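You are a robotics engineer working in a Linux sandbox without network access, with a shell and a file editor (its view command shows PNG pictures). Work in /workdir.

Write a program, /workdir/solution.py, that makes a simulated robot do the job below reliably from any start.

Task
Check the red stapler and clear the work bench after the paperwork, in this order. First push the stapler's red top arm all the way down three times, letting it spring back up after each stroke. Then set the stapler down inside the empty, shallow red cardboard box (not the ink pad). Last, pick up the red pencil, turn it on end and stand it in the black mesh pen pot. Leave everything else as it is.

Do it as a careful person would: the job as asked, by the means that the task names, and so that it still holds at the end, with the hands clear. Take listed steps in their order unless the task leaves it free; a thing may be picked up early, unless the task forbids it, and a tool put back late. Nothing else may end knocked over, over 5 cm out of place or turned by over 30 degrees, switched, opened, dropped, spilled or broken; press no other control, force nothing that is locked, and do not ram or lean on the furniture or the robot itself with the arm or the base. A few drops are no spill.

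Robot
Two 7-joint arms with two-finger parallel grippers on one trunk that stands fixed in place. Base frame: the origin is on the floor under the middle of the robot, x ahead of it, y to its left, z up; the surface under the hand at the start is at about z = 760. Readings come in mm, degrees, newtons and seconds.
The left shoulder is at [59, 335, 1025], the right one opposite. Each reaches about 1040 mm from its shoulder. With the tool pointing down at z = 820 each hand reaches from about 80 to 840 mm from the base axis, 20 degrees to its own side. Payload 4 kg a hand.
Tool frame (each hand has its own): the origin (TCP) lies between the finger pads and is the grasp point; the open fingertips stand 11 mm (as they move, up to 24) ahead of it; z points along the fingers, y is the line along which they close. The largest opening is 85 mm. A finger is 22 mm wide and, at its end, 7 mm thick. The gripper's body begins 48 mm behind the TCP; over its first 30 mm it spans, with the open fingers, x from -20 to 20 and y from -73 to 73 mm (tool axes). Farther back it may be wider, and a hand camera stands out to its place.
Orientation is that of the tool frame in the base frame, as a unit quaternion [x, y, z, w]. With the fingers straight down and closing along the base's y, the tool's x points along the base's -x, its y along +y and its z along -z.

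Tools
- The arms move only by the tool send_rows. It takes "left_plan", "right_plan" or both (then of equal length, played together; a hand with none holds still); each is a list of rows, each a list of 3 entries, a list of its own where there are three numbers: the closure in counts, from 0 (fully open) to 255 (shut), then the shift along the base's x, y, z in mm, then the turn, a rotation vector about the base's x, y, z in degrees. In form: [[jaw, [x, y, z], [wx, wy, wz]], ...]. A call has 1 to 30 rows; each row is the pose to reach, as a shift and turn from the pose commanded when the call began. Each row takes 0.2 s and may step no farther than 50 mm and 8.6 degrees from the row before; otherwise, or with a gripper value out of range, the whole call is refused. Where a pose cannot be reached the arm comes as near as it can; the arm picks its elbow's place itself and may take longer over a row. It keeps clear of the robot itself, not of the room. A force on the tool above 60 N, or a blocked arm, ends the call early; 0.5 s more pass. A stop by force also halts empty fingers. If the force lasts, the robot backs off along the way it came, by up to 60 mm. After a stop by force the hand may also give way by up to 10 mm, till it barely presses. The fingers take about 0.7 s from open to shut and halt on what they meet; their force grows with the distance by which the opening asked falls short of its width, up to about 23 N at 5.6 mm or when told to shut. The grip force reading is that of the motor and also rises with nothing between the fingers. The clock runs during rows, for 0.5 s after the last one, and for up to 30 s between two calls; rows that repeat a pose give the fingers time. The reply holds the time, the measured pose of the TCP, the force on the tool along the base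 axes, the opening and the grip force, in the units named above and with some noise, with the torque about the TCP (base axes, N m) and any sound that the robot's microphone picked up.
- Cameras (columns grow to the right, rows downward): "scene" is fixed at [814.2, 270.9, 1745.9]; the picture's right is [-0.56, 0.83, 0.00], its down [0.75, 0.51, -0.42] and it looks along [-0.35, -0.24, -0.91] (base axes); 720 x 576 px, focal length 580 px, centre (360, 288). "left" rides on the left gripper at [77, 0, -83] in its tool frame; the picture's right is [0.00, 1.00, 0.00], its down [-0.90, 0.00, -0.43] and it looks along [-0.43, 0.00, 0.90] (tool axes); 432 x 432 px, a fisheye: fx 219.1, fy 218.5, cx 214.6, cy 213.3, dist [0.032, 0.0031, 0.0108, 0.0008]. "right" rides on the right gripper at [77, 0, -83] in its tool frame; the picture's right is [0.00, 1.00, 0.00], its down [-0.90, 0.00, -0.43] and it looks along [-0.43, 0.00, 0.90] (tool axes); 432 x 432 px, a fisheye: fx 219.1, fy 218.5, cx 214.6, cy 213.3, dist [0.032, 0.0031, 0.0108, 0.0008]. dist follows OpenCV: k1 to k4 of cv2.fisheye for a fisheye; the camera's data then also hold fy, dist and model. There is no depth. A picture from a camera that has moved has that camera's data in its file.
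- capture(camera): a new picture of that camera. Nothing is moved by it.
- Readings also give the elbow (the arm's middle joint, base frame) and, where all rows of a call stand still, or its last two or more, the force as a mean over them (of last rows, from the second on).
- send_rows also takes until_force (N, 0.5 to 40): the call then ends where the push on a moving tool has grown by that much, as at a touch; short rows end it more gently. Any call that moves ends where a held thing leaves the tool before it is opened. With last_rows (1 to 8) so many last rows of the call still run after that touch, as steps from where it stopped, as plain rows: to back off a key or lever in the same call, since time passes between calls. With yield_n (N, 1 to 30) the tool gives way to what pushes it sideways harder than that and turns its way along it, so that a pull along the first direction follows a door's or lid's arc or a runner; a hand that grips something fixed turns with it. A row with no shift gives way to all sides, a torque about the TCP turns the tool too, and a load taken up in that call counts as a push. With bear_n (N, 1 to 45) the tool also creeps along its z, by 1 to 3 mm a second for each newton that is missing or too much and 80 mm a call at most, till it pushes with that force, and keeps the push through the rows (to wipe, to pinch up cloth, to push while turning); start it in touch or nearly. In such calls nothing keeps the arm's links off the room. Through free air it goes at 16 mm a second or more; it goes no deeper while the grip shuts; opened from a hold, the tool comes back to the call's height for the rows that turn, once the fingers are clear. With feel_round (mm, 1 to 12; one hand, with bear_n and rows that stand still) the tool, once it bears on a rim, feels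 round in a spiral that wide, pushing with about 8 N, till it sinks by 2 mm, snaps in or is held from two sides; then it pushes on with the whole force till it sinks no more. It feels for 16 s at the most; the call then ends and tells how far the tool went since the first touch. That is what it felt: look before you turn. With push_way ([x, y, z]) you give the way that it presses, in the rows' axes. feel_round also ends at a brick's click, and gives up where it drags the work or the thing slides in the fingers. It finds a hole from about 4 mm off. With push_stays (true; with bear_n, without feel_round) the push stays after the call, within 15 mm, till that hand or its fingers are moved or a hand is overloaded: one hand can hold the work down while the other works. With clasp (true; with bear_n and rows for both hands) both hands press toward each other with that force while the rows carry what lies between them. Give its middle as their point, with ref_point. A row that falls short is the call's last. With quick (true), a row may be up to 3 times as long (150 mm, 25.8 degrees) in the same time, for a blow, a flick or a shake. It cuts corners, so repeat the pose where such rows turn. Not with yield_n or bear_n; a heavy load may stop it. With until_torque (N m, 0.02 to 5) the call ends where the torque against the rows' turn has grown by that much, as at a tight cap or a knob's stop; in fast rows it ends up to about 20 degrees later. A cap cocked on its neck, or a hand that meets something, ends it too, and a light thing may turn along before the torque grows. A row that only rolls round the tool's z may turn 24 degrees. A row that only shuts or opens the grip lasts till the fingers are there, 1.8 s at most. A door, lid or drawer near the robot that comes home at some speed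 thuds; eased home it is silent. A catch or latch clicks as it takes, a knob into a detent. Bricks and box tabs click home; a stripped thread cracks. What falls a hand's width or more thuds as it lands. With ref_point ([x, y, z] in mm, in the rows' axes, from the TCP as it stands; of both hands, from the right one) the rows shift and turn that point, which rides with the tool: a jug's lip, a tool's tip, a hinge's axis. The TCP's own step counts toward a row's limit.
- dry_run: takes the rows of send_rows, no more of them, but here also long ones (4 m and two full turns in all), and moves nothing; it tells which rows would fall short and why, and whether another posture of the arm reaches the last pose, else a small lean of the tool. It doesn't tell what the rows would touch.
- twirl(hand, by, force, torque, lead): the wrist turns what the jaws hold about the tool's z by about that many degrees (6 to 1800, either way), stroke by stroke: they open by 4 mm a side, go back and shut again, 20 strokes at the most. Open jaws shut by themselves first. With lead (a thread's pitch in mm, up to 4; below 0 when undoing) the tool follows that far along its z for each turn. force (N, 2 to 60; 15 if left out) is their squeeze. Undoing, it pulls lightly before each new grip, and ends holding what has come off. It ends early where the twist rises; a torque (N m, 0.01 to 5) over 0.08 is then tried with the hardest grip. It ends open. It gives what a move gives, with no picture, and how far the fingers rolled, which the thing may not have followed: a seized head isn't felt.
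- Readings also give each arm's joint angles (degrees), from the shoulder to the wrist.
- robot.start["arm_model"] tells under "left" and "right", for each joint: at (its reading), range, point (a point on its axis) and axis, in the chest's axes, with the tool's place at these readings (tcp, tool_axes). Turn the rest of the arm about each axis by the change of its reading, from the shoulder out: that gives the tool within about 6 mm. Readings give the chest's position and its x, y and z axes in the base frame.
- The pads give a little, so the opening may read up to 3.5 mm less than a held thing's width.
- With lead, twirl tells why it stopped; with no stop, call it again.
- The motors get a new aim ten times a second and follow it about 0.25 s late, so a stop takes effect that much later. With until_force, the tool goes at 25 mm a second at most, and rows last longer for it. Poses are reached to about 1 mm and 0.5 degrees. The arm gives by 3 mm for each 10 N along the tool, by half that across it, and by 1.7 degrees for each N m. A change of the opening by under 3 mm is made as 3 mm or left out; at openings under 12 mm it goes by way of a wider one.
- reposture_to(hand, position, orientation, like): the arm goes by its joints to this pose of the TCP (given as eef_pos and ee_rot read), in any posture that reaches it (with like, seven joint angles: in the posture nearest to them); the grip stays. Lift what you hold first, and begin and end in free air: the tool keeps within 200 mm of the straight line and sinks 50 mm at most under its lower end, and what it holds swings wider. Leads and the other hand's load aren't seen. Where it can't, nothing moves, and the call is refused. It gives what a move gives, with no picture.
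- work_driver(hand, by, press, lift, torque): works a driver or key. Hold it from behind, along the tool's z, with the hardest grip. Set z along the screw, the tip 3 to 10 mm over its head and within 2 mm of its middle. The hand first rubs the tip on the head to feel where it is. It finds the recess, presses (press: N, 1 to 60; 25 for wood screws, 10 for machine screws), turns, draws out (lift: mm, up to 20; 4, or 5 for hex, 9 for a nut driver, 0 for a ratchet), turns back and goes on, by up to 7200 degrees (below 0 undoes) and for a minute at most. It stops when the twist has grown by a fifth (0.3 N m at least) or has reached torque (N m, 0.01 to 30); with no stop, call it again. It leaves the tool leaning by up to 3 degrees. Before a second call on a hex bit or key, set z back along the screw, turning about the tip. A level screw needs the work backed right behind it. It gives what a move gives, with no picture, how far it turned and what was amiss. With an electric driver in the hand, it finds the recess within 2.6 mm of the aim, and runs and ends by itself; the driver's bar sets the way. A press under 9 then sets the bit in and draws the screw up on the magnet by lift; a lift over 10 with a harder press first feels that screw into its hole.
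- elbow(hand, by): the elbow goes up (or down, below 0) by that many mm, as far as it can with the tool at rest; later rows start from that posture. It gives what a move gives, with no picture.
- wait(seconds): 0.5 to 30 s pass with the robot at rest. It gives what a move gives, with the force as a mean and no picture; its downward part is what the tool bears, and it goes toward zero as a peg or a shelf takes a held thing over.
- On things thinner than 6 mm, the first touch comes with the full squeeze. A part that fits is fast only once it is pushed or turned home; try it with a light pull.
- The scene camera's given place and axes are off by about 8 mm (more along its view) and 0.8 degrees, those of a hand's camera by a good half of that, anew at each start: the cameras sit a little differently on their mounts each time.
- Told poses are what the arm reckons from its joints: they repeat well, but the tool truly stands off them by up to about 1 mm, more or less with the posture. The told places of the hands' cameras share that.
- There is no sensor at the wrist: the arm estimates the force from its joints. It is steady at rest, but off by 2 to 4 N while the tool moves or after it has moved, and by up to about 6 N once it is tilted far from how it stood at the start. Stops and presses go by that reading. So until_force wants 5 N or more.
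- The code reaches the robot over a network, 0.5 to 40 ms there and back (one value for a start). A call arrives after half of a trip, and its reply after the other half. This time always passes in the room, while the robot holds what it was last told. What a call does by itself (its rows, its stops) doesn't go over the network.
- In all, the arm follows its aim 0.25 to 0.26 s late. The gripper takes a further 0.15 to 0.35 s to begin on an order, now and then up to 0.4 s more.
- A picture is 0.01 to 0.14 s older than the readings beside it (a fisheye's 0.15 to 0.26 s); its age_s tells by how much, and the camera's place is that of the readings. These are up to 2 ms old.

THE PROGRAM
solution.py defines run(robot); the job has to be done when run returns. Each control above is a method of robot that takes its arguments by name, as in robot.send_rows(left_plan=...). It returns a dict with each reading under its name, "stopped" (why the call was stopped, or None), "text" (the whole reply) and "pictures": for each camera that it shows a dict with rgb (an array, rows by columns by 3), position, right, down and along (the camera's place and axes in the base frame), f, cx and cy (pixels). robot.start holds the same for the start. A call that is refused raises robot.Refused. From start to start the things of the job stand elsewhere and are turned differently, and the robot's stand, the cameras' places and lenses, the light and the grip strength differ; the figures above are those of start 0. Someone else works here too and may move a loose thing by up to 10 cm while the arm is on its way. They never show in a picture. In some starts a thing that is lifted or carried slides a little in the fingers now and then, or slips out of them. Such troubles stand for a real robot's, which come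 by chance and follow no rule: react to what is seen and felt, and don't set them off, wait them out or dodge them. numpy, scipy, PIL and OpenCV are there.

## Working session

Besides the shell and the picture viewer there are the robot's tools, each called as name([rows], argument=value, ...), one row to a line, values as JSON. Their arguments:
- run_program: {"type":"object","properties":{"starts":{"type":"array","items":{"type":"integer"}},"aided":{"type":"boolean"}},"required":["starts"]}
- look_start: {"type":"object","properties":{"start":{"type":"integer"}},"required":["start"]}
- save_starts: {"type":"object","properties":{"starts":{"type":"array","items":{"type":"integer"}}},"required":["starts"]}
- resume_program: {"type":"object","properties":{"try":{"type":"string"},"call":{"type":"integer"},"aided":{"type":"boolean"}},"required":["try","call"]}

Start 0 reads:
time: 0.0
left_eef_pos: [506.3, 197.8, 1048.0]
left_ee_rot: [0.0, 1.0, -0.001, 0.001]
left_wrist_force: [0.0, 0.0, 0.0]
left_ft_torque: [0.0, 0.0, 0.0]
left_opening: 85.1
left_finger_force: 0.1
left_joint angles: [-15.4, 30.9, -54.4, 77.6, 24.8, 83.7, 142.4]
left_elbow: [261.9, 394.0, 1389.1]
right_eef_pos: [510.1, -187.3, 1038.1]
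right_ee_rot: [0.0, 1.0, -0.001, 0.0]
right_wrist_force: [0.0, 0.0, 0.0]
right_ft_torque: [0.0, 0.0, 0.0]
right_opening: 85.1
right_finger_force: 0.1
right_joint angles: [-8.8, 29.1, -43.9, 77.6, 20.0, 81.1, 145.6]
right_elbow: [257.1, -368.0, 1395.0]
chest position: [0.1, -0.1, 1024.8]
chest axes: [[1.0, -0.0002, 0.0], [0.0002, 1.0, 0.0], [0.0, 0.0, 1.0]]
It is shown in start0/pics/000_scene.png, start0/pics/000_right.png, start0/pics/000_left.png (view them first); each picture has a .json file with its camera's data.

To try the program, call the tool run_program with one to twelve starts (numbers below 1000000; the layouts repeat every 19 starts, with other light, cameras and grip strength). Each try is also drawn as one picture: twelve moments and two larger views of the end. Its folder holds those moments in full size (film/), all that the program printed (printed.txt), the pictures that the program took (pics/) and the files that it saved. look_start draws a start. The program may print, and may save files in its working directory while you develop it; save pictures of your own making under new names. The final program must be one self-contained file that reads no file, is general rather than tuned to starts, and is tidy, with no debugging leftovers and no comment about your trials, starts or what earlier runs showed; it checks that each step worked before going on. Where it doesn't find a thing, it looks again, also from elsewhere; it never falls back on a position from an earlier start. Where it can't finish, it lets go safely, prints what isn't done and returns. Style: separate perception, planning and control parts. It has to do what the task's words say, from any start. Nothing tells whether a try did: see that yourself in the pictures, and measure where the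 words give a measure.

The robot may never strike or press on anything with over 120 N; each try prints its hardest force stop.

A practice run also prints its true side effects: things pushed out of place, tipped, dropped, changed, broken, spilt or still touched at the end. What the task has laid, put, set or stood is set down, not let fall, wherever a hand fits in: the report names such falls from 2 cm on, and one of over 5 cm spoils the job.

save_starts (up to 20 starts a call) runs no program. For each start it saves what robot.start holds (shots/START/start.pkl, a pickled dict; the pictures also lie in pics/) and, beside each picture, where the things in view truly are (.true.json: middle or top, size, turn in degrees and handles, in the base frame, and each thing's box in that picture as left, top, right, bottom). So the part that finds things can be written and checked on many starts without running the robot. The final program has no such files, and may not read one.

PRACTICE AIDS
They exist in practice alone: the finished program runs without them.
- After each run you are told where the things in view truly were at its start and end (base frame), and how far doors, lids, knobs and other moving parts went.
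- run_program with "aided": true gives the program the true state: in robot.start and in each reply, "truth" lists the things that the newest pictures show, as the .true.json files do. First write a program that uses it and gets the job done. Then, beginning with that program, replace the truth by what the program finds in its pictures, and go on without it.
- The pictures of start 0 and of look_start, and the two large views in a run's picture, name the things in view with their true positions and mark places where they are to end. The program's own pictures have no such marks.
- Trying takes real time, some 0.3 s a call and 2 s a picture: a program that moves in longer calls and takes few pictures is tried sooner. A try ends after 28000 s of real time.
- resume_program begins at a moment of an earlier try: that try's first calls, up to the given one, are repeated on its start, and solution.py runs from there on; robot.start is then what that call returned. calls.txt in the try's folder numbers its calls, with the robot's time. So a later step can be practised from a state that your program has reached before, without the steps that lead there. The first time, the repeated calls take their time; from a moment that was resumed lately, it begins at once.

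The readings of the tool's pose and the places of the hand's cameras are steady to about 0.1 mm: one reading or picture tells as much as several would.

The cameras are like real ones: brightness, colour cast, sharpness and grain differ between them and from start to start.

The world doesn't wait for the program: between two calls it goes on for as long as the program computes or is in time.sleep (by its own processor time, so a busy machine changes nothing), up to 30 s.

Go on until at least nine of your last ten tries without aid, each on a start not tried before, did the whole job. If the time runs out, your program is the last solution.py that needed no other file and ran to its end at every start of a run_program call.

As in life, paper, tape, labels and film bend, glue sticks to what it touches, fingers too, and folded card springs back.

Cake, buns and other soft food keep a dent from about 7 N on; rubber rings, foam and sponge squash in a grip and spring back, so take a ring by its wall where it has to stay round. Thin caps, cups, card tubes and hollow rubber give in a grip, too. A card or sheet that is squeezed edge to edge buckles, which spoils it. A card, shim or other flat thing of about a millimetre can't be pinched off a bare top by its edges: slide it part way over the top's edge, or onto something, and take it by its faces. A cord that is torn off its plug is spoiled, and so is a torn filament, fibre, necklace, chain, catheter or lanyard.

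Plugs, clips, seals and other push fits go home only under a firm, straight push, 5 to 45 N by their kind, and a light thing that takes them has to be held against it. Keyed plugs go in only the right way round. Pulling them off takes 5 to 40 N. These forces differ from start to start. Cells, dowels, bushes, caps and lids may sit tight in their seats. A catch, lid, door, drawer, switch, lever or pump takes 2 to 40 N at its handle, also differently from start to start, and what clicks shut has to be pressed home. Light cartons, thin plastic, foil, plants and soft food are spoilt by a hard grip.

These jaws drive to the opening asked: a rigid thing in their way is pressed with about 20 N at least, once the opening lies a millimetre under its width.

```bash
cd /workdir; ls -laR . | head -50; cat start0/pics/*.json; nproc; python3 -c "import cv2, scipy, numpy; print(cv2.__version__, scipy.__version__, numpy.__version__)"; pip list 2>/dev/null
```

```text
.:
total 16
drwxr-xr-x  4 agent agent 4096 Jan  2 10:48 .
drwxr-xr-x 22 root  root  4096 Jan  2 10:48 ..
drwxr-xr-x  2 agent agent 4096 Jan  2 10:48 pics
drwxr-xr-x  3 agent agent 4096 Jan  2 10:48 start0

./pics:
total 8
drwxr-xr-x 2 agent agent 4096 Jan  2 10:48 .
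drwxr-xr-x 4 agent agent 4096 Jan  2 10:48 ..

./start0:
total 12
drwxr-xr-x 3 agent agent 4096 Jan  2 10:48 .
drwxr-xr-x 4 agent agent 4096 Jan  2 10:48 ..
drwxr-xr-x 2 agent agent 4096 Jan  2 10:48 pics

./start0/pics:
total 1360
drwxr-xr-x 2 agent agent   4096 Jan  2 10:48 .
drwxr-xr-x 3 agent agent   4096 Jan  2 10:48 ..
-rw-r--r-- 1 agent agent    268 Jan  1  1970 000_left.json
-rw-r--r-- 1 agent agent 289595 Jan  1  1970 000_left.png
-rw-r--r-- 1 agent agent    263 Jan  1  1970 000_right.json
-rw-r--r-- 1 agent agent 298914 Jan  1  1970 000_right.png
-rw-r--r-- 1 agent agent    194 Jan  1  1970 000_scene.json
-rw-r--r-- 1 agent agent 778637 Jan  1  1970 000_scene.png
{"position": [428.9, 197.0, 1129.5], "right": [0.0005, 1.0, -0.0018], "down": [0.9025, 0.0004, 0.4308], "along": [0.4308, -0.0019, -0.9025], "f": 219.1, "cx": 214.6, "cy": 213.3, "fy": 218.5, "dist": [0.032, 0.0031, 0.0108, 0.0008], "model": "fisheye", "age_s": 0.191}{"position": [432.5, -186.5, 1120.3], "right": [0.0, 1.0, -0.002], "down": [0.9033, 0.0008, 0.429], "along": [0.429, -0.0017, -0.9033], "f": 219.1, "cx": 214.6, "cy": 213.3, "fy": 218.5, "dist": [0.032, 0.0031, 0.0108, 0.0008], "model": "fisheye", "age_s": 0.199}{"position": [814.2, 270.9, 1745.9], "right": [-0.5592, 0.829, 0.0], "down": [0.7506, 0.5063, -0.4246], "along": [-0.352, -0.2374, -0.9054], "f": 579.7, "cx": 360.0, "cy": 288.0, "age_s": 0.019}2
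4.12.0 1.16.1 2.3.5
```

View /workdir/start0/pics/000_scene.png

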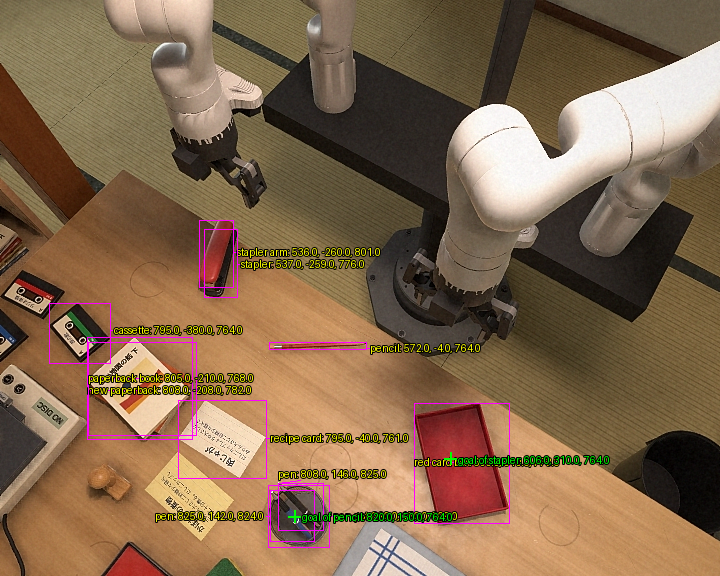

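View /workdir/start0/pics/000_right.png

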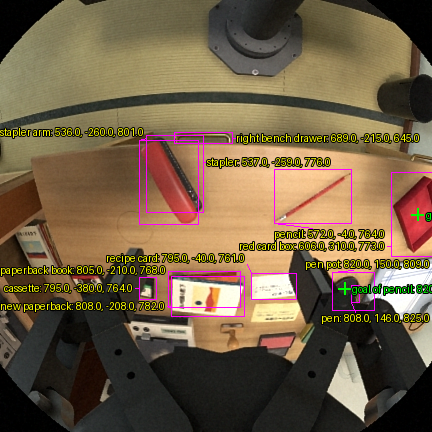

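View /workdir/start0/pics/000_left.png

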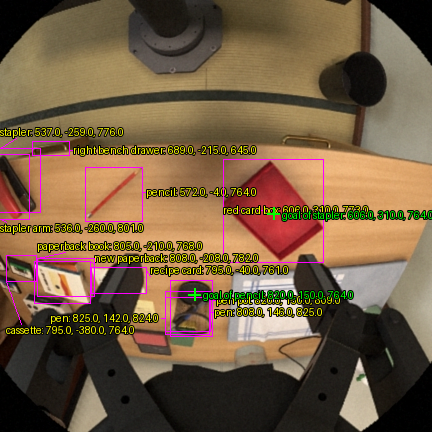

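save_starts(starts=[0,1,2,3,4,5,6,7,8,9,10,11,12,13,14,15,16,17,18])

```text
shots/0: start.pkl, pics/000_scene.true.json, pics/000_right.true.json, pics/000_left.true.json
shots/1: start.pkl, pics/000_scene.true.json, pics/000_right.true.json, pics/000_left.true.json
shots/2: start.pkl, pics/000_scene.true.json, pics/000_right.true.json, pics/000_left.true.json
shots/3: start.pkl, pics/000_scene.true.json, pics/000_right.true.json, pics/000_left.true.json
shots/4: start.pkl, pics/000_scene.true.json, pics/000_right.true.json, pics/000_left.true.json
shots/5: start.pkl, pics/000_scene.true.json, pics/000_right.true.json, pics/000_left.true.json
shots/6: start.pkl, pics/000_scene.true.json, pics/000_right.true.json, pics/000_left.true.json
shots/7: start.pkl, pics/000_scene.true.json, pics/000_right.true.json, pics/000_left.true.json
shots/8: start.pkl, pics/000_scene.true.json, pics/000_right.true.json, pics/000_left.true.json
shots/9: start.pkl, pics/000_scene.true.json, pics/000_right.true.json, pics/000_left.true.json
shots/10: start.pkl, pics/000_scene.true.json, pics/000_right.true.json, pics/000_left.true.json
shots/11: start.pkl, pics/000_scene.true.json, pics/000_right.true.json, pics/000_left.true.json
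shots/12: start.pkl, pics/000_scene.true.json, pics/000_right.true.json, pics/000_left.true.json
shots/13: start.pkl, pics/000_scene.true.json, pics/000_right.true.json, pics/000_left.true.json
shots/14: start.pkl, pics/000_scene.true.json, pics/000_right.true.json, pics/000_left.true.json
shots/15: start.pkl, pics/000_scene.true.json, pics/000_right.true.json, pics/000_left.true.json
shots/16: start.pkl, pics/000_scene.true.json, pics/000_right.true.json, pics/000_left.true.json
shots/17: start.pkl, pics/000_scene.true.json, pics/000_right.true.json, pics/000_left.true.json
shots/18: start.pkl, pics/000_scene.true.json, pics/000_right.true.json, pics/000_left.true.json
```

```bash
cd /workdir; ls -R shots/0; cat shots/0/pics/000_scene.true.json; echo; python3 -c "
import pickle
d=pickle.load(open('shots/0/start.pkl','rb'))
for k,v in d.items():
    if k=='pictures':
        for c,p in v.items(): print(c,{a:(b if a!='rgb' else b.shape) for a,b in p.items()})
    else: print(k,':',v)
"
```

```text
shots/0:
pics
start.pkl

shots/0/pics:
000_left.json
000_left.png
000_left.true.json
000_right.json
000_right.png
000_right.true.json
000_scene.json
000_scene.png
000_scene.true.json
{"time_s": 0.0, "things": [{"name": "stapler arm", "centre": [536.0, -260.0, 801.0], "handles": [[572.0, -241.0, 816.0]], "moves": "turns", "axis": [-0.46, 0.89, 0.0], "pivot": [485.0, -286.0, 784.0], "now": -0.0, "shut_open": [0.0, 9.0], "box": [199, 220, 233, 287]}, {"name": "stapler", "centre": [537.0, -259.0, 776.0], "size": [150.0, 38.0, 32.0], "yaw": -152.0, "tilt": 0, "foot_top_z": [760.0, 792.0], "box": [204, 229, 237, 297]}, {"name": "red box", "top": [606.0, 310.0, 764.0], "size": [106.0, 164.0], "yaw": -45.0}, {"name": "pencil", "centre": [572.0, -4.0, 764.0], "size": [172.0, 8.0, 8.0],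 "yaw": 126.0, "tilt": 0, "foot_top_z": [760.0, 768.0], "box": [269, 342, 366, 349]}, {"name": "pen pot", "top": [820.0, 150.0, 764.0], "size": [55.0, 55.0], "yaw": -90.0}, {"name": "red card box", "centre": [606.0, 310.0, 773.0], "size": [112.0, 170.0, 26.0], "yaw": -45.0, "tilt": 0, "foot_top_z": [760.0, 786.0], "box": [414, 403, 509, 523]}, {"name": "pen", "centre": [808.0, 146.0, 825.0], "size": [142.0, 12.0, 10.0], "yaw": -100.0, "tilt": 78, "foot_top_z": [761.0, 888.0], "box": [278, 483, 323, 530]}, {"name": "new paperback", "centre": [808.0, -208.0, 782.0], "size": [150.0, 105.0, 12.0], "yaw": -97.0, "tilt": 0, "foot_top_z": [776.0, 788.0], "box": [87, 337, 192, 439]}, {"name": "pen", "centre": [825.0, 142.0, 824.0], "size": [142.0, 12.0, 10.0], "yaw": -104.0, "tilt": 58, "foot_top_z": [761.0, 886.0], "box": [270, 490, 314, 541]}, {"name": "paperback book", "centre": [805.0, -210.0, 768.0], "size": [150.0, 105.0, 16.0], "yaw": -84.0, "tilt": 0, "foot_top_z": [760.0, 776.0], "box": [88, 342, 196, 435]}, {"name": "pen pot", "centre": [820.0, 150.0, 809.0], "size": [80.0, 80.0, 98.0], "yaw": -90.0, "tilt": 0, "foot_top_z": [760.0, 858.0], "box": [268, 485, 329, 547]}, {"name": "recipe card", "centre": [795.0, -40.0, 761.0], "size": [127.0, 76.0, 2.0], "yaw": -86.0, "tilt": 0, "foot_top_z": [760.0, 762.0], "box": [178, 400, 266, 478]}, {"name": "right bench drawer", "centre": [689.0, -215.0, 645.0], "handles": [[472.0, -215.0, 669.0]], "moves": "slides", "axis": [-1.0, 0.0, 0.0], "now": 0.0, "shut_open": [0.0, 320.0]}, {"name": "cassette", "centre": [795.0, -380.0, 764.0], "size": [100.0, 64.0, 9.0], "yaw": -100.0, "tilt": 0, "foot_top_z": [760.0, 769.0], "box": [49, 303, 110, 363]}]}
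stopped : None
text : time: 0.0
left_eef_pos: [506.3, 197.8, 1048.0]
left_ee_rot: [0.0, 1.0, -0.001, 0.001]
left_wrist_force: [0.0, 0.0, 0.0]
left_ft_torque: [0.0, 0.0, 0.0]
left_opening: 85.1
left_finger_force: 0.1
left_joint angles: [-15.4, 30.9, -54.4, 77.6, 24.8, 83.7, 142.4]
left_elbow: [261.9, 394.0, 1389.1]
right_eef_pos: [510.1, -187.3, 1038.1]
right_ee_rot: [0.0, 1.0, -0.001, 0.0]
right_wrist_force: [0.0, 0.0, 0.0]
right_ft_torque: [0.0, 0.0, 0.0]
right_opening: 85.1
right_finger_force: 0.1
right_joint angles: [-8.8, 29.1, -43.9, 77.6, 20.0, 81.1, 145.6]
right_elbow: [257.1, -368.0, 1395.0]
chest position: [0.1, -0.1, 1024.8]
chest axes: [[1.0, -0.0002, 0.0], [0.0002, 1.0, 0.0], [0.0, 0.0, 1.0]]
time : 0.0
left_eef_pos : [506.3, 197.8, 1048.0]
left_ee_rot : [0.0, 1.0, -0.001, 0.001]
left_wrist_force : [0.0, 0.0, 0.0]
left_ft_torque : [0.0, 0.0, 0.0]
left_opening : 85.1
left_finger_force : 0.1
left_joint angles : [-15.4, 30.9, -54.4, 77.6, 24.8, 83.7, 142.4]
left_elbow : [261.9, 394.0, 1389.1]
right_eef_pos : [510.1, -187.3, 1038.1]
right_ee_rot : [0.0, 1.0, -0.001, 0.0]
right_wrist_force : [0.0, 0.0, 0.0]
right_ft_torque : [0.0, 0.0, 0.0]
right_opening : 85.1
right_finger_force : 0.1
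right_joint angles : [-8.8, 29.1, -43.9, 77.6, 20.0, 81.1, 145.6]
right_elbow : [257.1, -368.0, 1395.0]
chest position : [0.1, -0.1, 1024.8]
chest axes : [[1.0, -0.0002, 0.0], [0.0002, 1.0, 0.0], [0.0, 0.0, 1.0]]
scene {'position': array([ 814.2,  270.9, 1745.9]), 'right': array([-0.5592,  0.829 ,  0.    ]), 'down': array([ 0.7506,  0.5063, -0.4246]), 'along': array([-0.352 , -0.2374, -0.9054]), 'f': 579.7, 'cx': 360.0, 'cy': 288.0, 'age_s': 0.019, 'rgb': (576, 720, 3)}
right {'position': array([ 432.5, -186.5, 1120.3]), 'right': array([ 0.   ,  1.   , -0.002]), 'down': array([9.033e-01, 8.000e-04, 4.290e-01]), 'along': array([ 0.429 , -0.0017, -0.9033]), 'f': 219.1, 'cx': 214.6, 'cy': 213.3, 'fy': 218.5, 'dist': array([0.032 , 0.0031, 0.0108, 0.0008]), 'model': 'fisheye', 'age_s': 0.199, 'rgb': (432, 432, 3)}
left {'position': array([ 428.9,  197. , 1129.5]), 'right': array([ 5.0e-04,  1.0e+00, -1.8e-03]), 'down': array([9.025e-01, 4.000e-04, 4.308e-01]), 'along': array([ 0.4308, -0.0019, -0.9025]), 'f': 219.1, 'cx': 214.6, 'cy': 213.3, 'fy': 218.5, 'dist': array([0.032 , 0.0031, 0.0108, 0.0008]), 'model': 'fisheye', 'age_s': 0.191, 'rgb': (432, 432, 3)}
arm_model : {'left': {'at': [-15.44, 30.88, -54.42, 77.61, 24.83, 83.74, 142.39], 'range': [[-175.0, 175.0], [-126.0, 126.0], [-175.0, 175.0], [2.0, 145.0], [-175.0, 175.0], [-117.0, 117.0], [-175.0, 175.0]], 'point': [[60.0, 330.0, -128.4], [58.6, 335.2, 0.0], [161.0, 370.1, 180.5], [261.8, 394.1, 363.8], [422.6, 262.9, 344.0], [506.0, 198.5, 332.6], [506.1, 198.2, 165.1]], 'axis': [[0.0, 0.0, -1.0], [-0.2662, 0.9639, 0.0], [0.4948, 0.1366, 0.8582], [0.5179, 0.7466, -0.4175], [0.7877, -0.6066, -0.1076], [0.6101, 0.7923, 0.0], [0.0012, -0.0009, -1.0]], 'slides': [False, False, False, False, False, False, False], 'tcp':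 [506.3, 198.1, 23.1], 'tool_axes': [[-1.0, -0.0002, -0.0012], [-0.0002, 1.0, -0.0009], [0.0012, -0.0009, -1.0]]}, 'right': {'at': [-8.83, 29.12, -43.85, 77.64, 19.98, 81.08, 145.62], 'range': [[-175.0, 175.0], [-126.0, 126.0], [-175.0, 175.0], [2.0, 145.0], [-175.0, 175.0], [-117.0, 117.0], [-175.0, 175.0]], 'point': [[60.0, -330.0, -128.4], [59.2, -335.3, 0.0], [159.4, -357.3, 183.8], [257.4, -367.9, 369.7], [424.1, -246.4, 339.4], [510.4, -187.1, 322.9], [510.2, -187.1, 155.4]], 'axis': [[0.0, 0.0, 1.0], [0.1534, 0.9882, 0.0], [-0.4808, 0.0747, -0.8736], [-0.4874, 0.8055, 0.3371], [-0.8149, -0.5583, 0.1558], [-0.5653, 0.8249, -0.0005], [0.0005, 0.0009, 1.0]], 'slides': [False, False, False, False, False, False, False], 'tcp': [510.1, -187.2, 13.4], 'tool_axes': [[-1.0, -0.0008, 0.0005], [-0.0008, 1.0, -0.0009], [-0.0005, -0.0009, -1.0]]}}
```

```bash
cd /workdir; mkdir -p dev; cat > dev/tab.py <<'E'
import json,pickle,sys,glob
import numpy as np
def truth(s):
    T={}
    for c in ['scene','left','right']:
        for t in json.load(open(f'shots/{s}/pics/000_{c}.true.json'))['things']:
            k=t['name']+('' if 'top' not in t else ' top')
            if k=='pen': k='pen%s'%t['centre']
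            T.setdefault(k,t)
    return T
if __name__=='__main__':
  for s in map(int,sys.argv[1:]):
    T=truth(s); d=pickle.load(open(f'shots/{s}/start.pkl','rb'))
    print('==',s,d['left_eef_pos'],d['right_eef_pos'],d['chest position'],d['pictures']['scene']['position'],d['pictures']['scene']['f'])
    for k,t in T.items():
        if any(w in k for w in ['stapler','pen','red ','ink']):
            print('   ',k,{a:b for a,b in t.items() if a not in('name','box','moves','now')})
    print('    others',[(k,t.get('centre')) for k,t in T.items() if not any(w in k for w in ['stapler','pen','red ','ink'])])
E
python3 dev/tab.py $(seq 0 18) | cut -c1-330
python3 - <<'E'
from PIL import Image
for j in range(0,19,6):
    W=Image.new('RGB',(720*3,576*2))
    for i,s in enumerate(range(j,min(19,j+6))):
        W.paste(Image.open(f'/workdir/shots/{s}/pics/000_scene.png'),((i%3)*720,(i//3)*576))
    W.save(f'/workdir/dev/m{j}.png')
E
```

```text
== 0 [506.3, 197.8, 1048.0] [510.1, -187.3, 1038.1] [0.1, -0.1, 1024.8] [ 814.2  270.9 1745.9] 579.7
    stapler arm {'centre': [536.0, -260.0, 801.0], 'handles': [[572.0, -241.0, 816.0]], 'axis': [-0.46, 0.89, 0.0], 'pivot': [485.0, -286.0, 784.0], 'shut_open': [0.0, 9.0]}
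    stapler {'centre': [537.0, -259.0, 776.0], 'size': [150.0, 38.0, 32.0], 'yaw': -152.0, 'tilt': 0, 'foot_top_z': [760.0, 792.0]}
    red box top {'top': [606.0, 310.0, 764.0], 'size': [106.0, 164.0], 'yaw': -45.0}
    pencil {'centre': [572.0, -4.0, 764.0], 'size': [172.0, 8.0, 8.0], 'yaw': 126.0, 'tilt': 0, 'foot_top_z': [760.0, 768.0]}
    pen pot top {'top': [820.0, 150.0, 764.0], 'size': [55.0, 55.0], 'yaw': -90.0}
    red card box {'centre': [606.0, 310.0, 773.0], 'size': [112.0, 170.0, 26.0], 'yaw': -45.0, 'tilt': 0, 'foot_top_z': [760.0, 786.0]}
    pen[808.0, 146.0, 825.0] {'centre': [808.0, 146.0, 825.0], 'size': [142.0, 12.0, 10.0], 'yaw': -100.0, 'tilt': 78, 'foot_top_z': [761.0, 888.0]}
    pen[825.0, 142.0, 824.0] {'centre': [825.0, 142.0, 824.0], 'size': [142.0, 12.0, 10.0], 'yaw': -104.0, 'tilt': 58, 'foot_top_z': [761.0, 886.0]}
    pen pot {'centre': [820.0, 150.0, 809.0], 'size': [80.0, 80.0, 98.0], 'yaw': -90.0, 'tilt': 0, 'foot_top_z': [760.0, 858.0]}
    others [('new paperback', [808.0, -208.0, 782.0]), ('paperback book', [805.0, -210.0, 768.0]), ('recipe card', [795.0, -40.0, 761.0]), ('right bench drawer', [689.0, -215.0, 645.0]), ('cassette', [795.0, -380.0, 764.0])]
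== 1 [440.0, 132.7, 1057.9] [500.8, -210.9, 1034.8] [0.0, 0.1, 1024.7] [ 591.9  167.  1764. ] 542.4
    stapler arm {'centre': [698.0, -232.0, 801.0], 'handles': [[686.0, -193.0, 816.0]], 'axis': [-0.95, -0.3, 0.0], 'pivot': [716.0, -287.0, 784.0], 'shut_open': [0.0, 9.0]}
    stapler {'centre': [698.0, -231.0, 776.0], 'size': [150.0, 38.0, 32.0], 'yaw': -72.0, 'tilt': 0, 'foot_top_z': [760.0, 792.0]}
    red box top {'top': [670.0, 298.0, 764.0], 'size': [106.0, 164.0], 'yaw': 16.0}
    pencil {'centre': [613.0, -71.0, 764.0], 'size': [172.0, 8.0, 8.0], 'yaw': -150.0, 'tilt': 0, 'foot_top_z': [760.0, 768.0]}
    pen pot top {'top': [870.0, 150.0, 764.0], 'size': [55.0, 55.0], 'yaw': -90.0}
    red card box {'centre': [670.0, 298.0, 773.0], 'size': [112.0, 170.0, 26.0], 'yaw': 16.0, 'tilt': 0, 'foot_top_z': [760.0, 786.0]}
    others [('new paperback', [858.0, -208.0, 782.0]), ('paperback book', [855.0, -210.0, 768.0])]
== 2 [414.6, 198.4, 1101.7] [424.8, -176.4, 1086.8] [0.3, 0.0, 1024.8] [ 607.3  171.  1735.8] 743.6
    stapler arm {'centre': [639.0, -136.0, 801.0], 'handles': [[621.0, -173.0, 816.0]], 'axis': [0.91, -0.42, 0.0], 'pivot': [663.0, -84.0, 784.0], 'shut_open': [0.0, 9.0]}
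    stapler {'centre': [638.0, -137.0, 776.0], 'size': [150.0, 38.0, 32.0], 'yaw': 65.0, 'tilt': 0, 'foot_top_z': [760.0, 792.0]}
    red box top {'top': [555.0, 212.0, 764.0], 'size': [106.0, 164.0], 'yaw': -89.0}
    pencil {'centre': [533.0, -184.0, 764.0], 'size': [172.0, 8.0, 8.0], 'yaw': 63.0, 'tilt': 0, 'foot_top_z': [760.0, 768.0]}
    pen pot top {'top': [820.0, 200.0, 764.0], 'size': [55.0, 55.0], 'yaw': -90.0}
    red card box {'centre': [555.0, 212.0, 773.0], 'size': [112.0, 170.0, 26.0], 'yaw': -89.0, 'tilt': 0, 'foot_top_z': [760.0, 786.0]}
    others []
== 3 [428.4, 166.9, 1096.0] [417.6, -191.7, 1106.5] [-0.1, -0.1, 1024.8] [ 884.    43.5 1725.7] 637.0
    stapler arm {'centre': [630.0, 15.0, 801.0], 'handles': [[663.0, 40.0, 816.0]], 'axis': [-0.6, 0.8, 0.0], 'pivot': [584.0, -20.0, 784.0], 'shut_open': [0.0, 9.0]}
    stapler {'centre': [631.0, 16.0, 776.0], 'size': [150.0, 38.0, 32.0], 'yaw': -143.0, 'tilt': 0, 'foot_top_z': [760.0, 792.0]}
    red box top {'top': [579.0, 244.0, 764.0], 'size': [106.0, 164.0], 'yaw': -5.0}
    pencil {'centre': [596.0, -266.0, 764.0], 'size': [172.0, 8.0, 8.0], 'yaw': -47.0, 'tilt': 0, 'foot_top_z': [760.0, 768.0]}
    pen pot top {'top': [870.0, 150.0, 764.0], 'size': [55.0, 55.0], 'yaw': -90.0}
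    red card box {'centre': [579.0, 244.0, 773.0], 'size': [112.0, 170.0, 26.0], 'yaw': -5.0, 'tilt': 0, 'foot_top_z': [760.0, 786.0]}
    others []
== 4 [470.8, 271.7, 1087.7] [437.0, -143.1, 1091.3] [-0.1, 0.1, 1024.8] [ 762.    29.4 2069.5] 791.3
    stapler arm {'centre': [583.0, -159.0, 801.0], 'handles': [[571.0, -120.0, 816.0]], 'axis': [-0.96, -0.29, 0.0], 'pivot': [600.0, -215.0, 784.0], 'shut_open': [0.0, 9.0]}
    stapler {'centre': [583.0, -158.0, 776.0], 'size': [150.0, 38.0, 32.0], 'yaw': -73.0, 'tilt': 0, 'foot_top_z': [760.0, 792.0]}
    red box top {'top': [511.0, 264.0, 764.0], 'size': [106.0, 164.0], 'yaw': -130.0}
    pencil {'centre': [553.0, 27.0, 764.0], 'size': [172.0, 8.0, 8.0], 'yaw': -161.0, 'tilt': 0, 'foot_top_z': [760.0, 768.0]}
    pen pot top {'top': [770.0, 200.0, 764.0], 'size': [55.0, 55.0], 'yaw': -90.0}
    red card box {'centre': [511.0, 264.0, 773.0], 'size': [112.0, 170.0, 26.0], 'yaw': -130.0, 'tilt': 0, 'foot_top_z': [760.0, 786.0]}
    pen[758.0, 196.0, 825.0] {'centre': [758.0, 196.0, 825.0], 'size': [142.0, 12.0, 10.0], 'yaw': -100.0, 'tilt': 78, 'foot_top_z': [761.0, 888.0]}
    pen[775.0, 192.0, 824.0] {'centre': [775.0, 192.0, 824.0], 'size': [142.0, 12.0, 10.0], 'yaw': -104.0, 'tilt': 58, 'foot_top_z': [761.0, 886.0]}
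    pen pot {'centre': [770.0, 200.0, 809.0], 'size': [80.0, 80.0, 98.0], 'yaw': -90.0, 'tilt': 0, 'foot_top_z': [760.0, 858.0]}
    others [('new paperback', [758.0, -158.0, 782.0])]
== 5 [468.4, 274.3, 1089.1] [446.6, -110.5, 1090.3] [0.0, 0.1, 1024.9] [ 873.    36.3 1697.8] 674.9
    stapler arm {'centre': [707.0, 45.0, 801.0], 'handles': [[666.0, 45.0, 816.0]], 'axis': [-0.02, -1.0, 0.0], 'pivot': [765.0, 44.0, 784.0], 'shut_open': [0.0, 9.0]}
    stapler {'centre': [706.0, 45.0, 776.0], 'size': [150.0, 38.0, 32.0], 'yaw': -1.0, 'tilt': 0, 'foot_top_z': [760.0, 792.0]}
    red box top {'top': [626.0, 283.0, 764.0], 'size': [106.0, 164.0], 'yaw': 161.0}
    pencil {'centre': [582.0, -67.0, 764.0], 'size': [172.0, 8.0, 8.0], 'yaw': 116.0, 'tilt': 0, 'foot_top_z': [760.0, 768.0]}
    pen pot top {'top': [870.0, 150.0, 764.0], 'size': [55.0, 55.0], 'yaw': -90.0}
    red card box {'centre': [626.0, 283.0, 773.0], 'size': [112.0, 170.0, 26.0], 'yaw': 161.0, 'tilt': 0, 'foot_top_z': [760.0, 786.0]}
    others []
== 6 [464.0, 283.7, 1012.7] [524.1, -142.2, 1032.5] [-0.2, -0.1, 1024.6] [ 574.8  135.6 1766.6] 516.9
    stapler arm {'centre': [578.0, 78.0, 801.0], 'handles': [[619.0, 81.0, 816.0]], 'axis': [-0.07, 1.0, 0.0], 'pivot': [520.0, 74.0, 784.0], 'shut_open': [0.0, 9.0]}
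    stapler {'centre': [579.0, 78.0, 776.0], 'size': [150.0, 38.0, 32.0], 'yaw': -176.0, 'tilt': 0, 'foot_top_z': [760.0, 792.0]}
    red box top {'top': [559.0, 329.0, 764.0], 'size': [106.0, 164.0], 'yaw': -94.0}
    pencil {'centre': [600.0, -207.0, 764.0], 'size': [172.0, 8.0, 8.0], 'yaw': -96.0, 'tilt': 0, 'foot_top_z': [760.0, 768.0]}
    pen pot top {'top': [770.0, 200.0, 764.0], 'size': [55.0, 55.0], 'yaw': -90.0}
    red card box {'centre': [559.0, 329.0, 773.0], 'size': [112.0, 170.0, 26.0], 'yaw': -94.0, 'tilt': 0, 'foot_top_z': [760.0, 786.0]}
    pen[758.0, 196.0, 825.0] {'centre': [758.0, 196.0, 825.0], 'size': [142.0, 12.0, 10.0], 'yaw': -100.0, 'tilt': 78, 'foot_top_z': [761.0, 888.0]}
    pen[775.0, 192.0, 824.0] {'centre': [775.0, 192.0, 824.0], 'size': [142.0, 12.0, 10.0], 'yaw': -104.0, 'tilt': 58, 'foot_top_z': [761.0, 886.0]}
    pen pot {'centre': [770.0, 200.0, 809.0], 'size': [80.0, 80.0, 98.0], 'yaw': -90.0, 'tilt': 0, 'foot_top_z': [760.0, 858.0]}
    others [('new paperback', [758.0, -158.0, 782.0]), ('paperback book', [755.0, -160.0, 768.0]), ('recipe card', [745.0, 10.0, 761.0]), ('cassette', [745.0, -330.0, 764.0]), ('right bench drawer', [639.0, -165.0, 645.0]), ('left bench drawer', [639.0, 445.0, 645.0])]
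== 7 [477.6, 259.1, 1007.1] [450.6, -88.0, 1068.8] [-0.1, -0.1, 1024.7] [ 755.4  107.2 1818.2] 635.1
    stapler arm {'centre': [504.0, 31.0, 801.0], 'handles': [[504.0, 73.0, 816.0]], 'axis': [-1.0, 0.01, 0.0], 'pivot': [503.0, -26.0, 784.0], 'shut_open': [0.0, 9.0]}
    stapler {'centre': [504.0, 33.0, 776.0], 'size': [150.0, 38.0, 32.0], 'yaw': -91.0, 'tilt': 0, 'foot_top_z': [760.0, 792.0]}
    red box top {'top': [587.0, 380.0, 764.0], 'size': [106.0, 164.0], 'yaw': -48.0}
    pencil {'centre': [655.0, -252.0, 764.0], 'size': [172.0, 8.0, 8.0], 'yaw': -43.0, 'tilt': 0, 'foot_top_z': [760.0, 768.0]}
    pen pot top {'top': [820.0, 200.0, 764.0], 'size': [55.0, 55.0], 'yaw': -90.0}
    red card box {'centre': [587.0, 380.0, 773.0], 'size': [112.0, 170.0, 26.0], 'yaw': -48.0, 'tilt': 0, 'foot_top_z': [760.0, 786.0]}
    pen[808.0, 196.0, 825.0] {'centre': [808.0, 196.0, 825.0], 'size': [142.0, 12.0, 10.0], 'yaw': -100.0, 'tilt': 78, 'foot_top_z': [761.0, 888.0]}
    pen[825.0, 192.0, 824.0] {'centre': [825.0, 192.0, 824.0], 'size': [142.0, 12.0, 10.0], 'yaw': -104.0, 'tilt': 58, 'foot_top_z': [761.0, 886.0]}
    pen pot {'centre': [820.0, 200.0, 809.0], 'size': [80.0, 80.0, 98.0], 'yaw': -90.0, 'tilt': 0, 'foot_top_z': [760.0, 858.0]}
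    others []
== 8 [505.9, 198.2, 1023.6] [490.5, -234.7, 1037.0] [0.1, 0.0, 1024.7] [ 875.  -171.  1711.2] 689.5
    stapler arm {'centre': [608.0, -129.0, 801.0], 'handles': [[576.0, -103.0, 816.0]], 'axis': [-0.63, -0.78, 0.0], 'pivot': [653.0, -165.0, 784.0], 'shut_open': [0.0, 9.0]}
    stapler {'centre': [607.0, -128.0, 776.0], 'size': [150.0, 38.0, 32.0], 'yaw': -39.0, 'tilt': 0, 'foot_top_z': [760.0, 792.0]}
    red box top {'top': [614.0, 234.0, 764.0], 'size': [106.0, 164.0], 'yaw': -15.0}
    pencil {'centre': [711.0, -249.0, 764.0], 'size': [172.0, 8.0, 8.0], 'yaw': 101.0, 'tilt': 0, 'foot_top_z': [760.0, 768.0]}
    pen pot top {'top': [820.0, 150.0, 764.0], 'size': [55.0, 55.0], 'yaw': -90.0}
    red card box {'centre': [614.0, 234.0, 773.0], 'size': [112.0, 170.0, 26.0], 'yaw': -15.0, 'tilt': 0, 'foot_top_z': [760.0, 786.0]}
    pen[808.0, 146.0, 825.0] {'centre': [808.0, 146.0, 825.0], 'size': [142.0, 12.0, 10.0], 'yaw': -100.0, 'tilt': 78, 'foot_top_z': [761.0, 888.0]}
    pen[825.0, 142.0, 824.0] {'centre': [825.0, 142.0, 824.0], 'size': [142.0, 12.0, 10.0], 'yaw': -104.0, 'tilt': 58, 'foot_top_z': [761.0, 886.0]}
    pen pot {'centre': [820.0, 150.0, 809.0], 'size': [80.0, 80.0, 98.0], 'yaw': -90.0, 'tilt': 0, 'foot_top_z': [760.0, 858.0]}
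    others [('new paperback', [808.0, -208.0, 782.0]), ('paperback book', [805.0, -210.0, 768.0]), ('cassette', [795.0, -380.0, 764.0]), ('right bench drawer', [689.0, -215.0, 645.0])]
== 9 [491.4, 231.3, 1000.2] [424.2, -177.6, 1066.3] [0.0, -0.1, 1024.7] [ 851.8   59.6 1744.3] 722.3
    stapler arm {'centre': [647.0, -245.0, 801.0], 'handles': [[682.0, -223.0, 816.0]], 'axis': [-0.54, 0.84, 0.0], 'pivot': [598.0, -276.0, 784.0], 'shut_open': [0.0, 9.0]}
    stapler {'centre': [648.0, -244.0, 776.0], 'size': [150.0, 38.0, 32.0], 'yaw': -148.0, 'tilt': 0, 'foot_top_z': [760.0, 792.0]}
    red box top {'top': [570.0, 309.0, 764.0], 'size': [106.0, 164.0], 'yaw': -31.0}
    pencil {'centre': [664.0, -57.0, 764.0], 'size': [172.0, 8.0, 8.0], 'yaw': 164.0, 'tilt': 0, 'foot_top_z': [760.0, 768.0]}
    pen pot top {'top': [820.0, 150.0, 764.0], 'size': [55.0, 55.0], 'yaw': -90.0}
    red card box {'centre': [570.0, 309.0, 773.0], 'size': [112.0, 170.0, 26.0], 'yaw': -31.0, 'tilt': 0, 'foot_top_z': [760.0, 786.0]}
    pen[808.0, 146.0, 825.0] {'centre': [808.0, 146.0, 825.0], 'size': [142.0, 12.0, 10.0], 'yaw': -100.0, 'tilt': 78, 'foot_top_z': [761.0, 888.0]}
    pen[825.0, 142.0, 824.0] {'centre': [825.0, 142.0, 824.0], 'size': [142.0, 12.0, 10.0], 'yaw': -104.0, 'tilt': 58, 'foot_top_z': [761.0, 886.0]}
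    pen pot {'centre': [820.0, 150.0, 809.0], 'size': [80.0, 80.0, 98.0], 'yaw': -90.0, 'tilt': 0, 'foot_top_z': [760.0, 858.0]}
    others [('left bench drawer', [689.0, 395.0, 645.0])]
== 10 [536.4, 83.9, 1010.7] [465.4, -280.6, 1034.7] [-0.0, -0.0, 1024.7] [ 818.1 -215.  1735.7] 586.0
    stapler arm {'centre': [688.0, -187.0, 801.0], 'handles': [[689.0, -145.0, 816.0]], 'axis': [-1.0, 0.03, 0.0], 'pivot': [686.0, -244.0, 784.0], 'shut_open': [0.0, 9.0]}
    stapler {'centre': [688.0, -185.0, 776.0], 'size': [150.0, 38.0, 32.0], 'yaw': -92.0, 'tilt': 0, 'foot_top_z': [760.0, 792.0]}
    red box top {'top': [590.0, 0.0, 764.0], 'size': [106.0, 164.0], 'yaw': -177.0}
    pencil {'centre': [680.0, -340.0, 764.0], 'size': [172.0, 8.0, 8.0], 'yaw': -39.0, 'tilt': 0, 'foot_top_z': [760.0, 768.0]}
    pen pot top {'top': [870.0, 100.0, 764.0], 'size': [55.0, 55.0], 'yaw': -90.0}
    red card box {'centre': [590.0, 0.0, 773.0], 'size': [112.0, 170.0, 26.0], 'yaw': -177.0, 'tilt': 0, 'foot_top_z': [760.0, 786.0]}
    pen[858.0, 96.0, 825.0] {'centre': [858.0, 96.0, 825.0], 'size': [142.0, 12.0, 10.0], 'yaw': -100.0, 'tilt': 78, 'foot_top_z': [761.0, 888.0]}
    pen[875.0, 92.0, 824.0] {'centre': [875.0, 92.0, 824.0], 'size': [142.0, 12.0, 10.0], 'yaw': -104.0, 'tilt': 58, 'foot_top_z': [761.0, 886.0]}
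    pen pot {'centre': [870.0, 100.0, 809.0], 'size': [80.0, 80.0, 98.0], 'yaw': -90.0, 'tilt': 0, 'foot_top_z': [760.0, 858.0]}
    others [('recipe card', [845.0, -90.0, 761.0])]
== 11 [414.6, 199.0, 1090.8] [498.9, -215.0, 1050.1] [-0.0, -0.2, 1024.9] [ 751.7  229.5 1816.8] 563.1
    stapler arm {'centre': [614.0, -268.0, 801.0], 'handles': [[577.0, -285.0, 816.0]], 'axis': [0.42, -0.91, 0.0], 'pivot': [666.0, -243.0, 784.0], 'shut_open': [0.0, 9.0]}
    stapler {'centre': [613.0, -268.0, 776.0], 'size': [150.0, 38.0, 32.0], 'yaw': 25.0, 'tilt': 0, 'foot_top_z': [760.0, 792.0]}
    red box top {'top': [596.0, 359.0, 764.0], 'size': [106.0, 164.0], 'yaw': 180.0}
    pencil {'centre': [678.0, -27.0, 764.0], 'size': [172.0, 8.0, 8.0], 'yaw': 92.0, 'tilt': 0, 'foot_top_z': [760.0, 768.0]}
    pen pot top {'top': [870.0, 150.0, 764.0], 'size': [55.0, 55.0], 'yaw': -90.0}
    red card box {'centre': [596.0, 359.0, 773.0], 'size': [112.0, 170.0, 26.0], 'yaw': 180.0, 'tilt': 0, 'foot_top_z': [760.0, 786.0]}
    others [('new paperback', [858.0, -208.0, 782.0])]
== 12 [449.4, 97.2, 1030.2] [452.4, -300.0, 1101.8] [-0.0, 0.2, 1024.8] [ 658.7   87.4 2093.8] 750.4
    stapler arm {'centre': [598.0, -335.0, 801.0], 'handles': [[583.0, -373.0, 816.0]], 'axis': [0.92, -0.38, 0.0], 'pivot': [620.0, -282.0, 784.0], 'shut_open': [0.0, 9.0]}
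    stapler {'centre': [598.0, -336.0, 776.0], 'size': [150.0, 38.0, 32.0], 'yaw': 68.0, 'tilt': 0, 'foot_top_z': [760.0, 792.0]}
    red box top {'top': [542.0, 79.0, 764.0], 'size': [106.0, 164.0], 'yaw': -7.0}
    pencil {'centre': [588.0, -178.0, 764.0], 'size': [172.0, 8.0, 8.0], 'yaw': -10.0, 'tilt': 0, 'foot_top_z': [760.0, 768.0]}
    pen pot top {'top': [820.0, 100.0, 764.0], 'size': [55.0, 55.0], 'yaw': -90.0}
    red card box {'centre': [542.0, 79.0, 773.0], 'size': [112.0, 170.0, 26.0], 'yaw': -7.0, 'tilt': 0, 'foot_top_z': [760.0, 786.0]}
    pen[808.0, 96.0, 825.0] {'centre': [808.0, 96.0, 825.0], 'size': [142.0, 12.0, 10.0], 'yaw': -100.0, 'tilt': 78, 'foot_top_z': [761.0, 888.0]}
    pen[825.0, 92.0, 824.0] {'centre': [825.0, 92.0, 824.0], 'size': [142.0, 12.0, 10.0], 'yaw': -104.0, 'tilt': 58, 'foot_top_z': [761.0, 886.0]}
    pen pot {'centre': [820.0, 100.0, 809.0], 'size': [80.0, 80.0, 98.0], 'yaw': -90.0, 'tilt': 0, 'foot_top_z': [760.0, 858.0]}
    others []
== 13 [442.2, 125.9, 1089.8] [491.4, -335.2, 1005.0] [-0.2, 0.0, 1024.7] [ 798.7 -188.3 1742.9] 690.6
    stapler arm {'centre': [574.0, -371.0, 801.0], 'handles': [[612.0, -356.0, 816.0]], 'axis': [-0.34, 0.94, 0.0], 'pivot': [520.0, -390.0, 784.0], 'shut_open': [0.0, 9.0]}
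    stapler {'centre': [575.0, -370.0, 776.0], 'size': [150.0, 38.0, 32.0], 'yaw': -160.0, 'tilt': 0, 'foot_top_z': [760.0, 792.0]}
    red box top {'top': [636.0, 72.0, 764.0], 'size': [106.0, 164.0], 'yaw': -98.0}
    pencil {'centre': [508.0, 42.0, 764.0], 'size': [172.0, 8.0, 8.0], 'yaw': -84.0, 'tilt': 0, 'foot_top_z': [760.0, 768.0]}
    pen pot top {'top': [820.0, 100.0, 764.0], 'size': [55.0, 55.0], 'yaw': -90.0}
    red card box {'centre': [636.0, 72.0, 773.0], 'size': [112.0, 170.0, 26.0], 'yaw': -98.0, 'tilt': 0, 'foot_top_z': [760.0, 786.0]}
    others [('new paperback', [808.0, -258.0, 782.0]), ('cassette', [795.0, -430.0, 764.0]), ('paperback book', [805.0, -260.0, 768.0]), ('right bench drawer', [689.0, -265.0, 645.0])]
== 14 [501.3, 209.8, 1039.9] [476.9, -261.4, 1027.9] [-0.1, 0.0, 1024.7] [ 943.2   90.  1730.7] 674.9
    stapler arm {'centre': [695.0, -188.0, 801.0], 'handles': [[735.0, -198.0, 816.0]], 'axis': [0.25, 0.97, 0.0], 'pivot': [639.0, -173.0, 784.0], 'shut_open': [0.0, 9.0]}
    stapler {'centre': [696.0, -188.0, 776.0], 'size': [150.0, 38.0, 32.0], 'yaw': 165.0, 'tilt': 0, 'foot_top_z': [760.0, 792.0]}
    red box top {'top': [636.0, 283.0, 764.0], 'size': [106.0, 164.0], 'yaw': -106.0}
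    pencil {'centre': [599.0, -333.0, 764.0], 'size': [172.0, 8.0, 8.0], 'yaw': 25.0, 'tilt': 0, 'foot_top_z': [760.0, 768.0]}
    pen pot top {'top': [870.0, 150.0, 764.0], 'size': [55.0, 55.0], 'yaw': -90.0}
    red card box {'centre': [636.0, 283.0, 773.0], 'size': [112.0, 170.0, 26.0], 'yaw': -106.0, 'tilt': 0, 'foot_top_z': [760.0, 786.0]}
    pen[858.0, 146.0, 825.0] {'centre': [858.0, 146.0, 825.0], 'size': [142.0, 12.0, 10.0], 'yaw': -100.0, 'tilt': 78, 'foot_top_z': [761.0, 888.0]}
    pen[875.0, 142.0, 824.0] {'centre': [875.0, 142.0, 824.0], 'size': [142.0, 12.0, 10.0], 'yaw': -104.0, 'tilt': 58, 'foot_top_z': [761.0, 886.0]}
    pen pot {'centre': [870.0, 150.0, 809.0], 'size': [80.0, 80.0, 98.0], 'yaw': -90.0, 'tilt': 0, 'foot_top_z': [760.0, 858.0]}
    others []
== 15 [427.5, 168.0, 1101.1] [500.2, -212.9, 1003.0] [-0.0, -0.1, 1024.8] [ 771.6   84.  2161.3] 791.3
    stapler arm {'centre': [623.0, -219.0, 801.0], 'handles': [[643.0, -183.0, 816.0]], 'axis': [-0.87, 0.49, 0.0], 'pivot': [595.0, -270.0, 784.0], 'shut_open': [0.0, 9.0]}
    stapler {'centre': [624.0, -218.0, 776.0], 'size': [150.0, 38.0, 32.0], 'yaw': -119.0, 'tilt': 0, 'foot_top_z': [760.0, 792.0]}
    red box top {'top': [555.0, 413.0, 764.0], 'size': [106.0, 164.0], 'yaw': -139.0}
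    pencil {'centre': [470.0, -81.0, 764.0], 'size': [172.0, 8.0, 8.0], 'yaw': -114.0, 'tilt': 0, 'foot_top_z': [760.0, 768.0]}
    pen pot top {'top': [770.0, 200.0, 764.0], 'size': [55.0, 55.0], 'yaw': -90.0}
    red card box {'centre': [555.0, 413.0, 773.0], 'size': [112.0, 170.0, 26.0], 'yaw': -139.0, 'tilt': 0, 'foot_top_z': [760.0, 786.0]}
    pen[758.0, 196.0, 825.0] {'centre': [758.0, 196.0, 825.0], 'size': [142.0, 12.0, 10.0], 'yaw': -100.0, 'tilt': 78, 'foot_top_z': [761.0, 888.0]}
    pen[775.0, 192.0, 824.0] {'centre': [775.0, 192.0, 824.0], 'size': [142.0, 12.0, 10.0], 'yaw': -104.0, 'tilt': 58, 'foot_top_z': [761.0, 886.0]}
    others [('new paperback', [758.0, -158.0, 782.0]), ('paperback book', [755.0, -160.0, 768.0]), ('cassette', [745.0, -330.0, 764.0]), ('right bench drawer', [639.0, -165.0, 645.0]), ('recipe card', [745.0, 10.0, 761.0]), ('disc player play key', [875.0, -315.0, 801.0]), ('disc player skip key', [875.0, -344.0, 801.0])]
== 16 [477.8, 259.8, 1032.7] [442.2, -125.5, 1048.7] [0.1, -0.1, 1024.7] [ 846.6  -84.2 1729.6] 702.9
    stapler arm {'centre': [665.0, 124.0, 801.0], 'handles': [[695.0, 153.0, 816.0]], 'axis': [-0.69, 0.72, 0.0], 'pivot': [623.0, 84.0, 784.0], 'shut_open': [0.0, 9.0]}
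    stapler {'centre': [666.0, 125.0, 776.0], 'size': [150.0, 38.0, 32.0], 'yaw': -136.0, 'tilt': 0, 'foot_top_z': [760.0, 792.0]}
    red box top {'top': [601.0, 295.0, 764.0], 'size': [106.0, 164.0], 'yaw': 178.0}
    pencil {'centre': [704.0, -212.0, 764.0], 'size': [172.0, 8.0, 8.0], 'yaw': 94.0, 'tilt': 0, 'foot_top_z': [760.0, 768.0]}
    pen pot top {'top': [820.0, 150.0, 764.0], 'size': [55.0, 55.0], 'yaw': -90.0}
    red card box {'centre': [601.0, 295.0, 773.0], 'size': [112.0, 170.0, 26.0], 'yaw': 178.0, 'tilt': 0, 'foot_top_z': [760.0, 786.0]}
    pen[808.0, 146.0, 825.0] {'centre': [808.0, 146.0, 825.0], 'size': [142.0, 12.0, 10.0], 'yaw': -100.0, 'tilt': 78, 'foot_top_z': [761.0, 888.0]}
    pen[825.0, 142.0, 824.0] {'centre': [825.0, 142.0, 824.0], 'size': [142.0, 12.0, 10.0], 'yaw': -104.0, 'tilt': 58, 'foot_top_z': [761.0, 886.0]}
    pen pot {'centre': [820.0, 150.0, 809.0], 'size': [80.0, 80.0, 98.0], 'yaw': -90.0, 'tilt': 0, 'foot_top_z': [760.0, 858.0]}
    others []
== 17 [499.1, 213.6, 1016.0] [489.1, -236.2, 1012.9] [-0.0, 0.1, 1024.6] [ 831.5    3.8 2072.8] 791.3
    stapler arm {'centre': [682.0, -190.0, 801.0], 'handles': [[669.0, -151.0, 816.0]], 'axis': [-0.95, -0.32, 0.0], 'pivot': [701.0, -245.0, 784.0], 'shut_open': [0.0, 9.0]}
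    stapler {'centre': [682.0, -189.0, 776.0], 'size': [150.0, 38.0, 32.0], 'yaw': -71.0, 'tilt': 0, 'foot_top_z': [760.0, 792.0]}
    red box top {'top': [650.0, 158.0, 764.0], 'size': [106.0, 164.0], 'yaw': -70.0}
    pencil {'centre': [584.0, -199.0, 764.0], 'size': [172.0, 8.0, 8.0], 'yaw': -78.0, 'tilt': 0, 'foot_top_z': [760.0, 768.0]}
    pen pot top {'top': [820.0, 200.0, 764.0], 'size': [55.0, 55.0], 'yaw': -90.0}
    red card box {'centre': [650.0, 158.0, 773.0], 'size': [112.0, 170.0, 26.0], 'yaw': -70.0, 'tilt': 0, 'foot_top_z': [760.0, 786.0]}
    pen[808.0, 196.0, 825.0] {'centre': [808.0, 196.0, 825.0], 'size': [142.0, 12.0, 10.0], 'yaw': -100.0, 'tilt': 78, 'foot_top_z': [761.0, 888.0]}
    pen[825.0, 192.0, 824.0] {'centre': [825.0, 192.0, 824.0], 'size': [142.0, 12.0, 10.0], 'yaw': -104.0, 'tilt': 58, 'foot_top_z': [761.0, 886.0]}
    pen pot {'centre': [820.0, 200.0, 809.0], 'size': [80.0, 80.0, 98.0], 'yaw': -90.0, 'tilt': 0, 'foot_top_z': [760.0, 858.0]}
    others [('new paperback', [808.0, -158.0, 782.0]), ('cassette', [795.0, -330.0, 764.0]), ('paperback book', [805.0, -160.0, 768.0]), ('right bench drawer', [689.0, -165.0, 645.0]), ('recipe card', [795.0, 10.0, 761.0])]
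== 18 [425.5, 174.2, 1102.6] [491.4, -233.8, 1039.9] [0.1, -0.0, 1024.5] [ 699.8 -114.8 1747.9] 681.8
    stapler arm {'centre': [695.0, -42.0, 801.0], 'handles': [[697.0, 0.0, 816.0]], 'axis': [-1.0, 0.06, 0.0], 'pivot': [691.0, -99.0, 784.0], 'shut_open': [0.0, 9.0]}
    stapler {'centre': [695.0, -40.0, 776.0], 'size': [150.0, 38.0, 32.0], 'yaw': -94.0, 'tilt': 0, 'foot_top_z': [760.0, 792.0]}
    red box top {'top': [570.0, 154.0, 764.0], 'size': [106.0, 164.0], 'yaw': 57.0}
    pencil {'centre': [562.0, -322.0, 764.0], 'size': [172.0, 8.0, 8.0], 'yaw': 22.0, 'tilt': 0, 'foot_top_z': [760.0, 768.0]}
    pen pot top {'top': [820.0, 100.0, 764.0], 'size': [55.0, 55.0], 'yaw': -90.0}
    red card box {'centre': [570.0, 154.0, 773.0], 'size': [112.0, 170.0, 26.0], 'yaw': 57.0, 'tilt': 0, 'foot_top_z': [760.0, 786.0]}
    others [('new paperback', [808.0, -258.0, 782.0]), ('paperback book', [805.0, -260.0, 768.0]), ('recipe card', [795.0, -90.0, 761.0]), ('right bench drawer', [689.0, -265.0, 645.0])]
```

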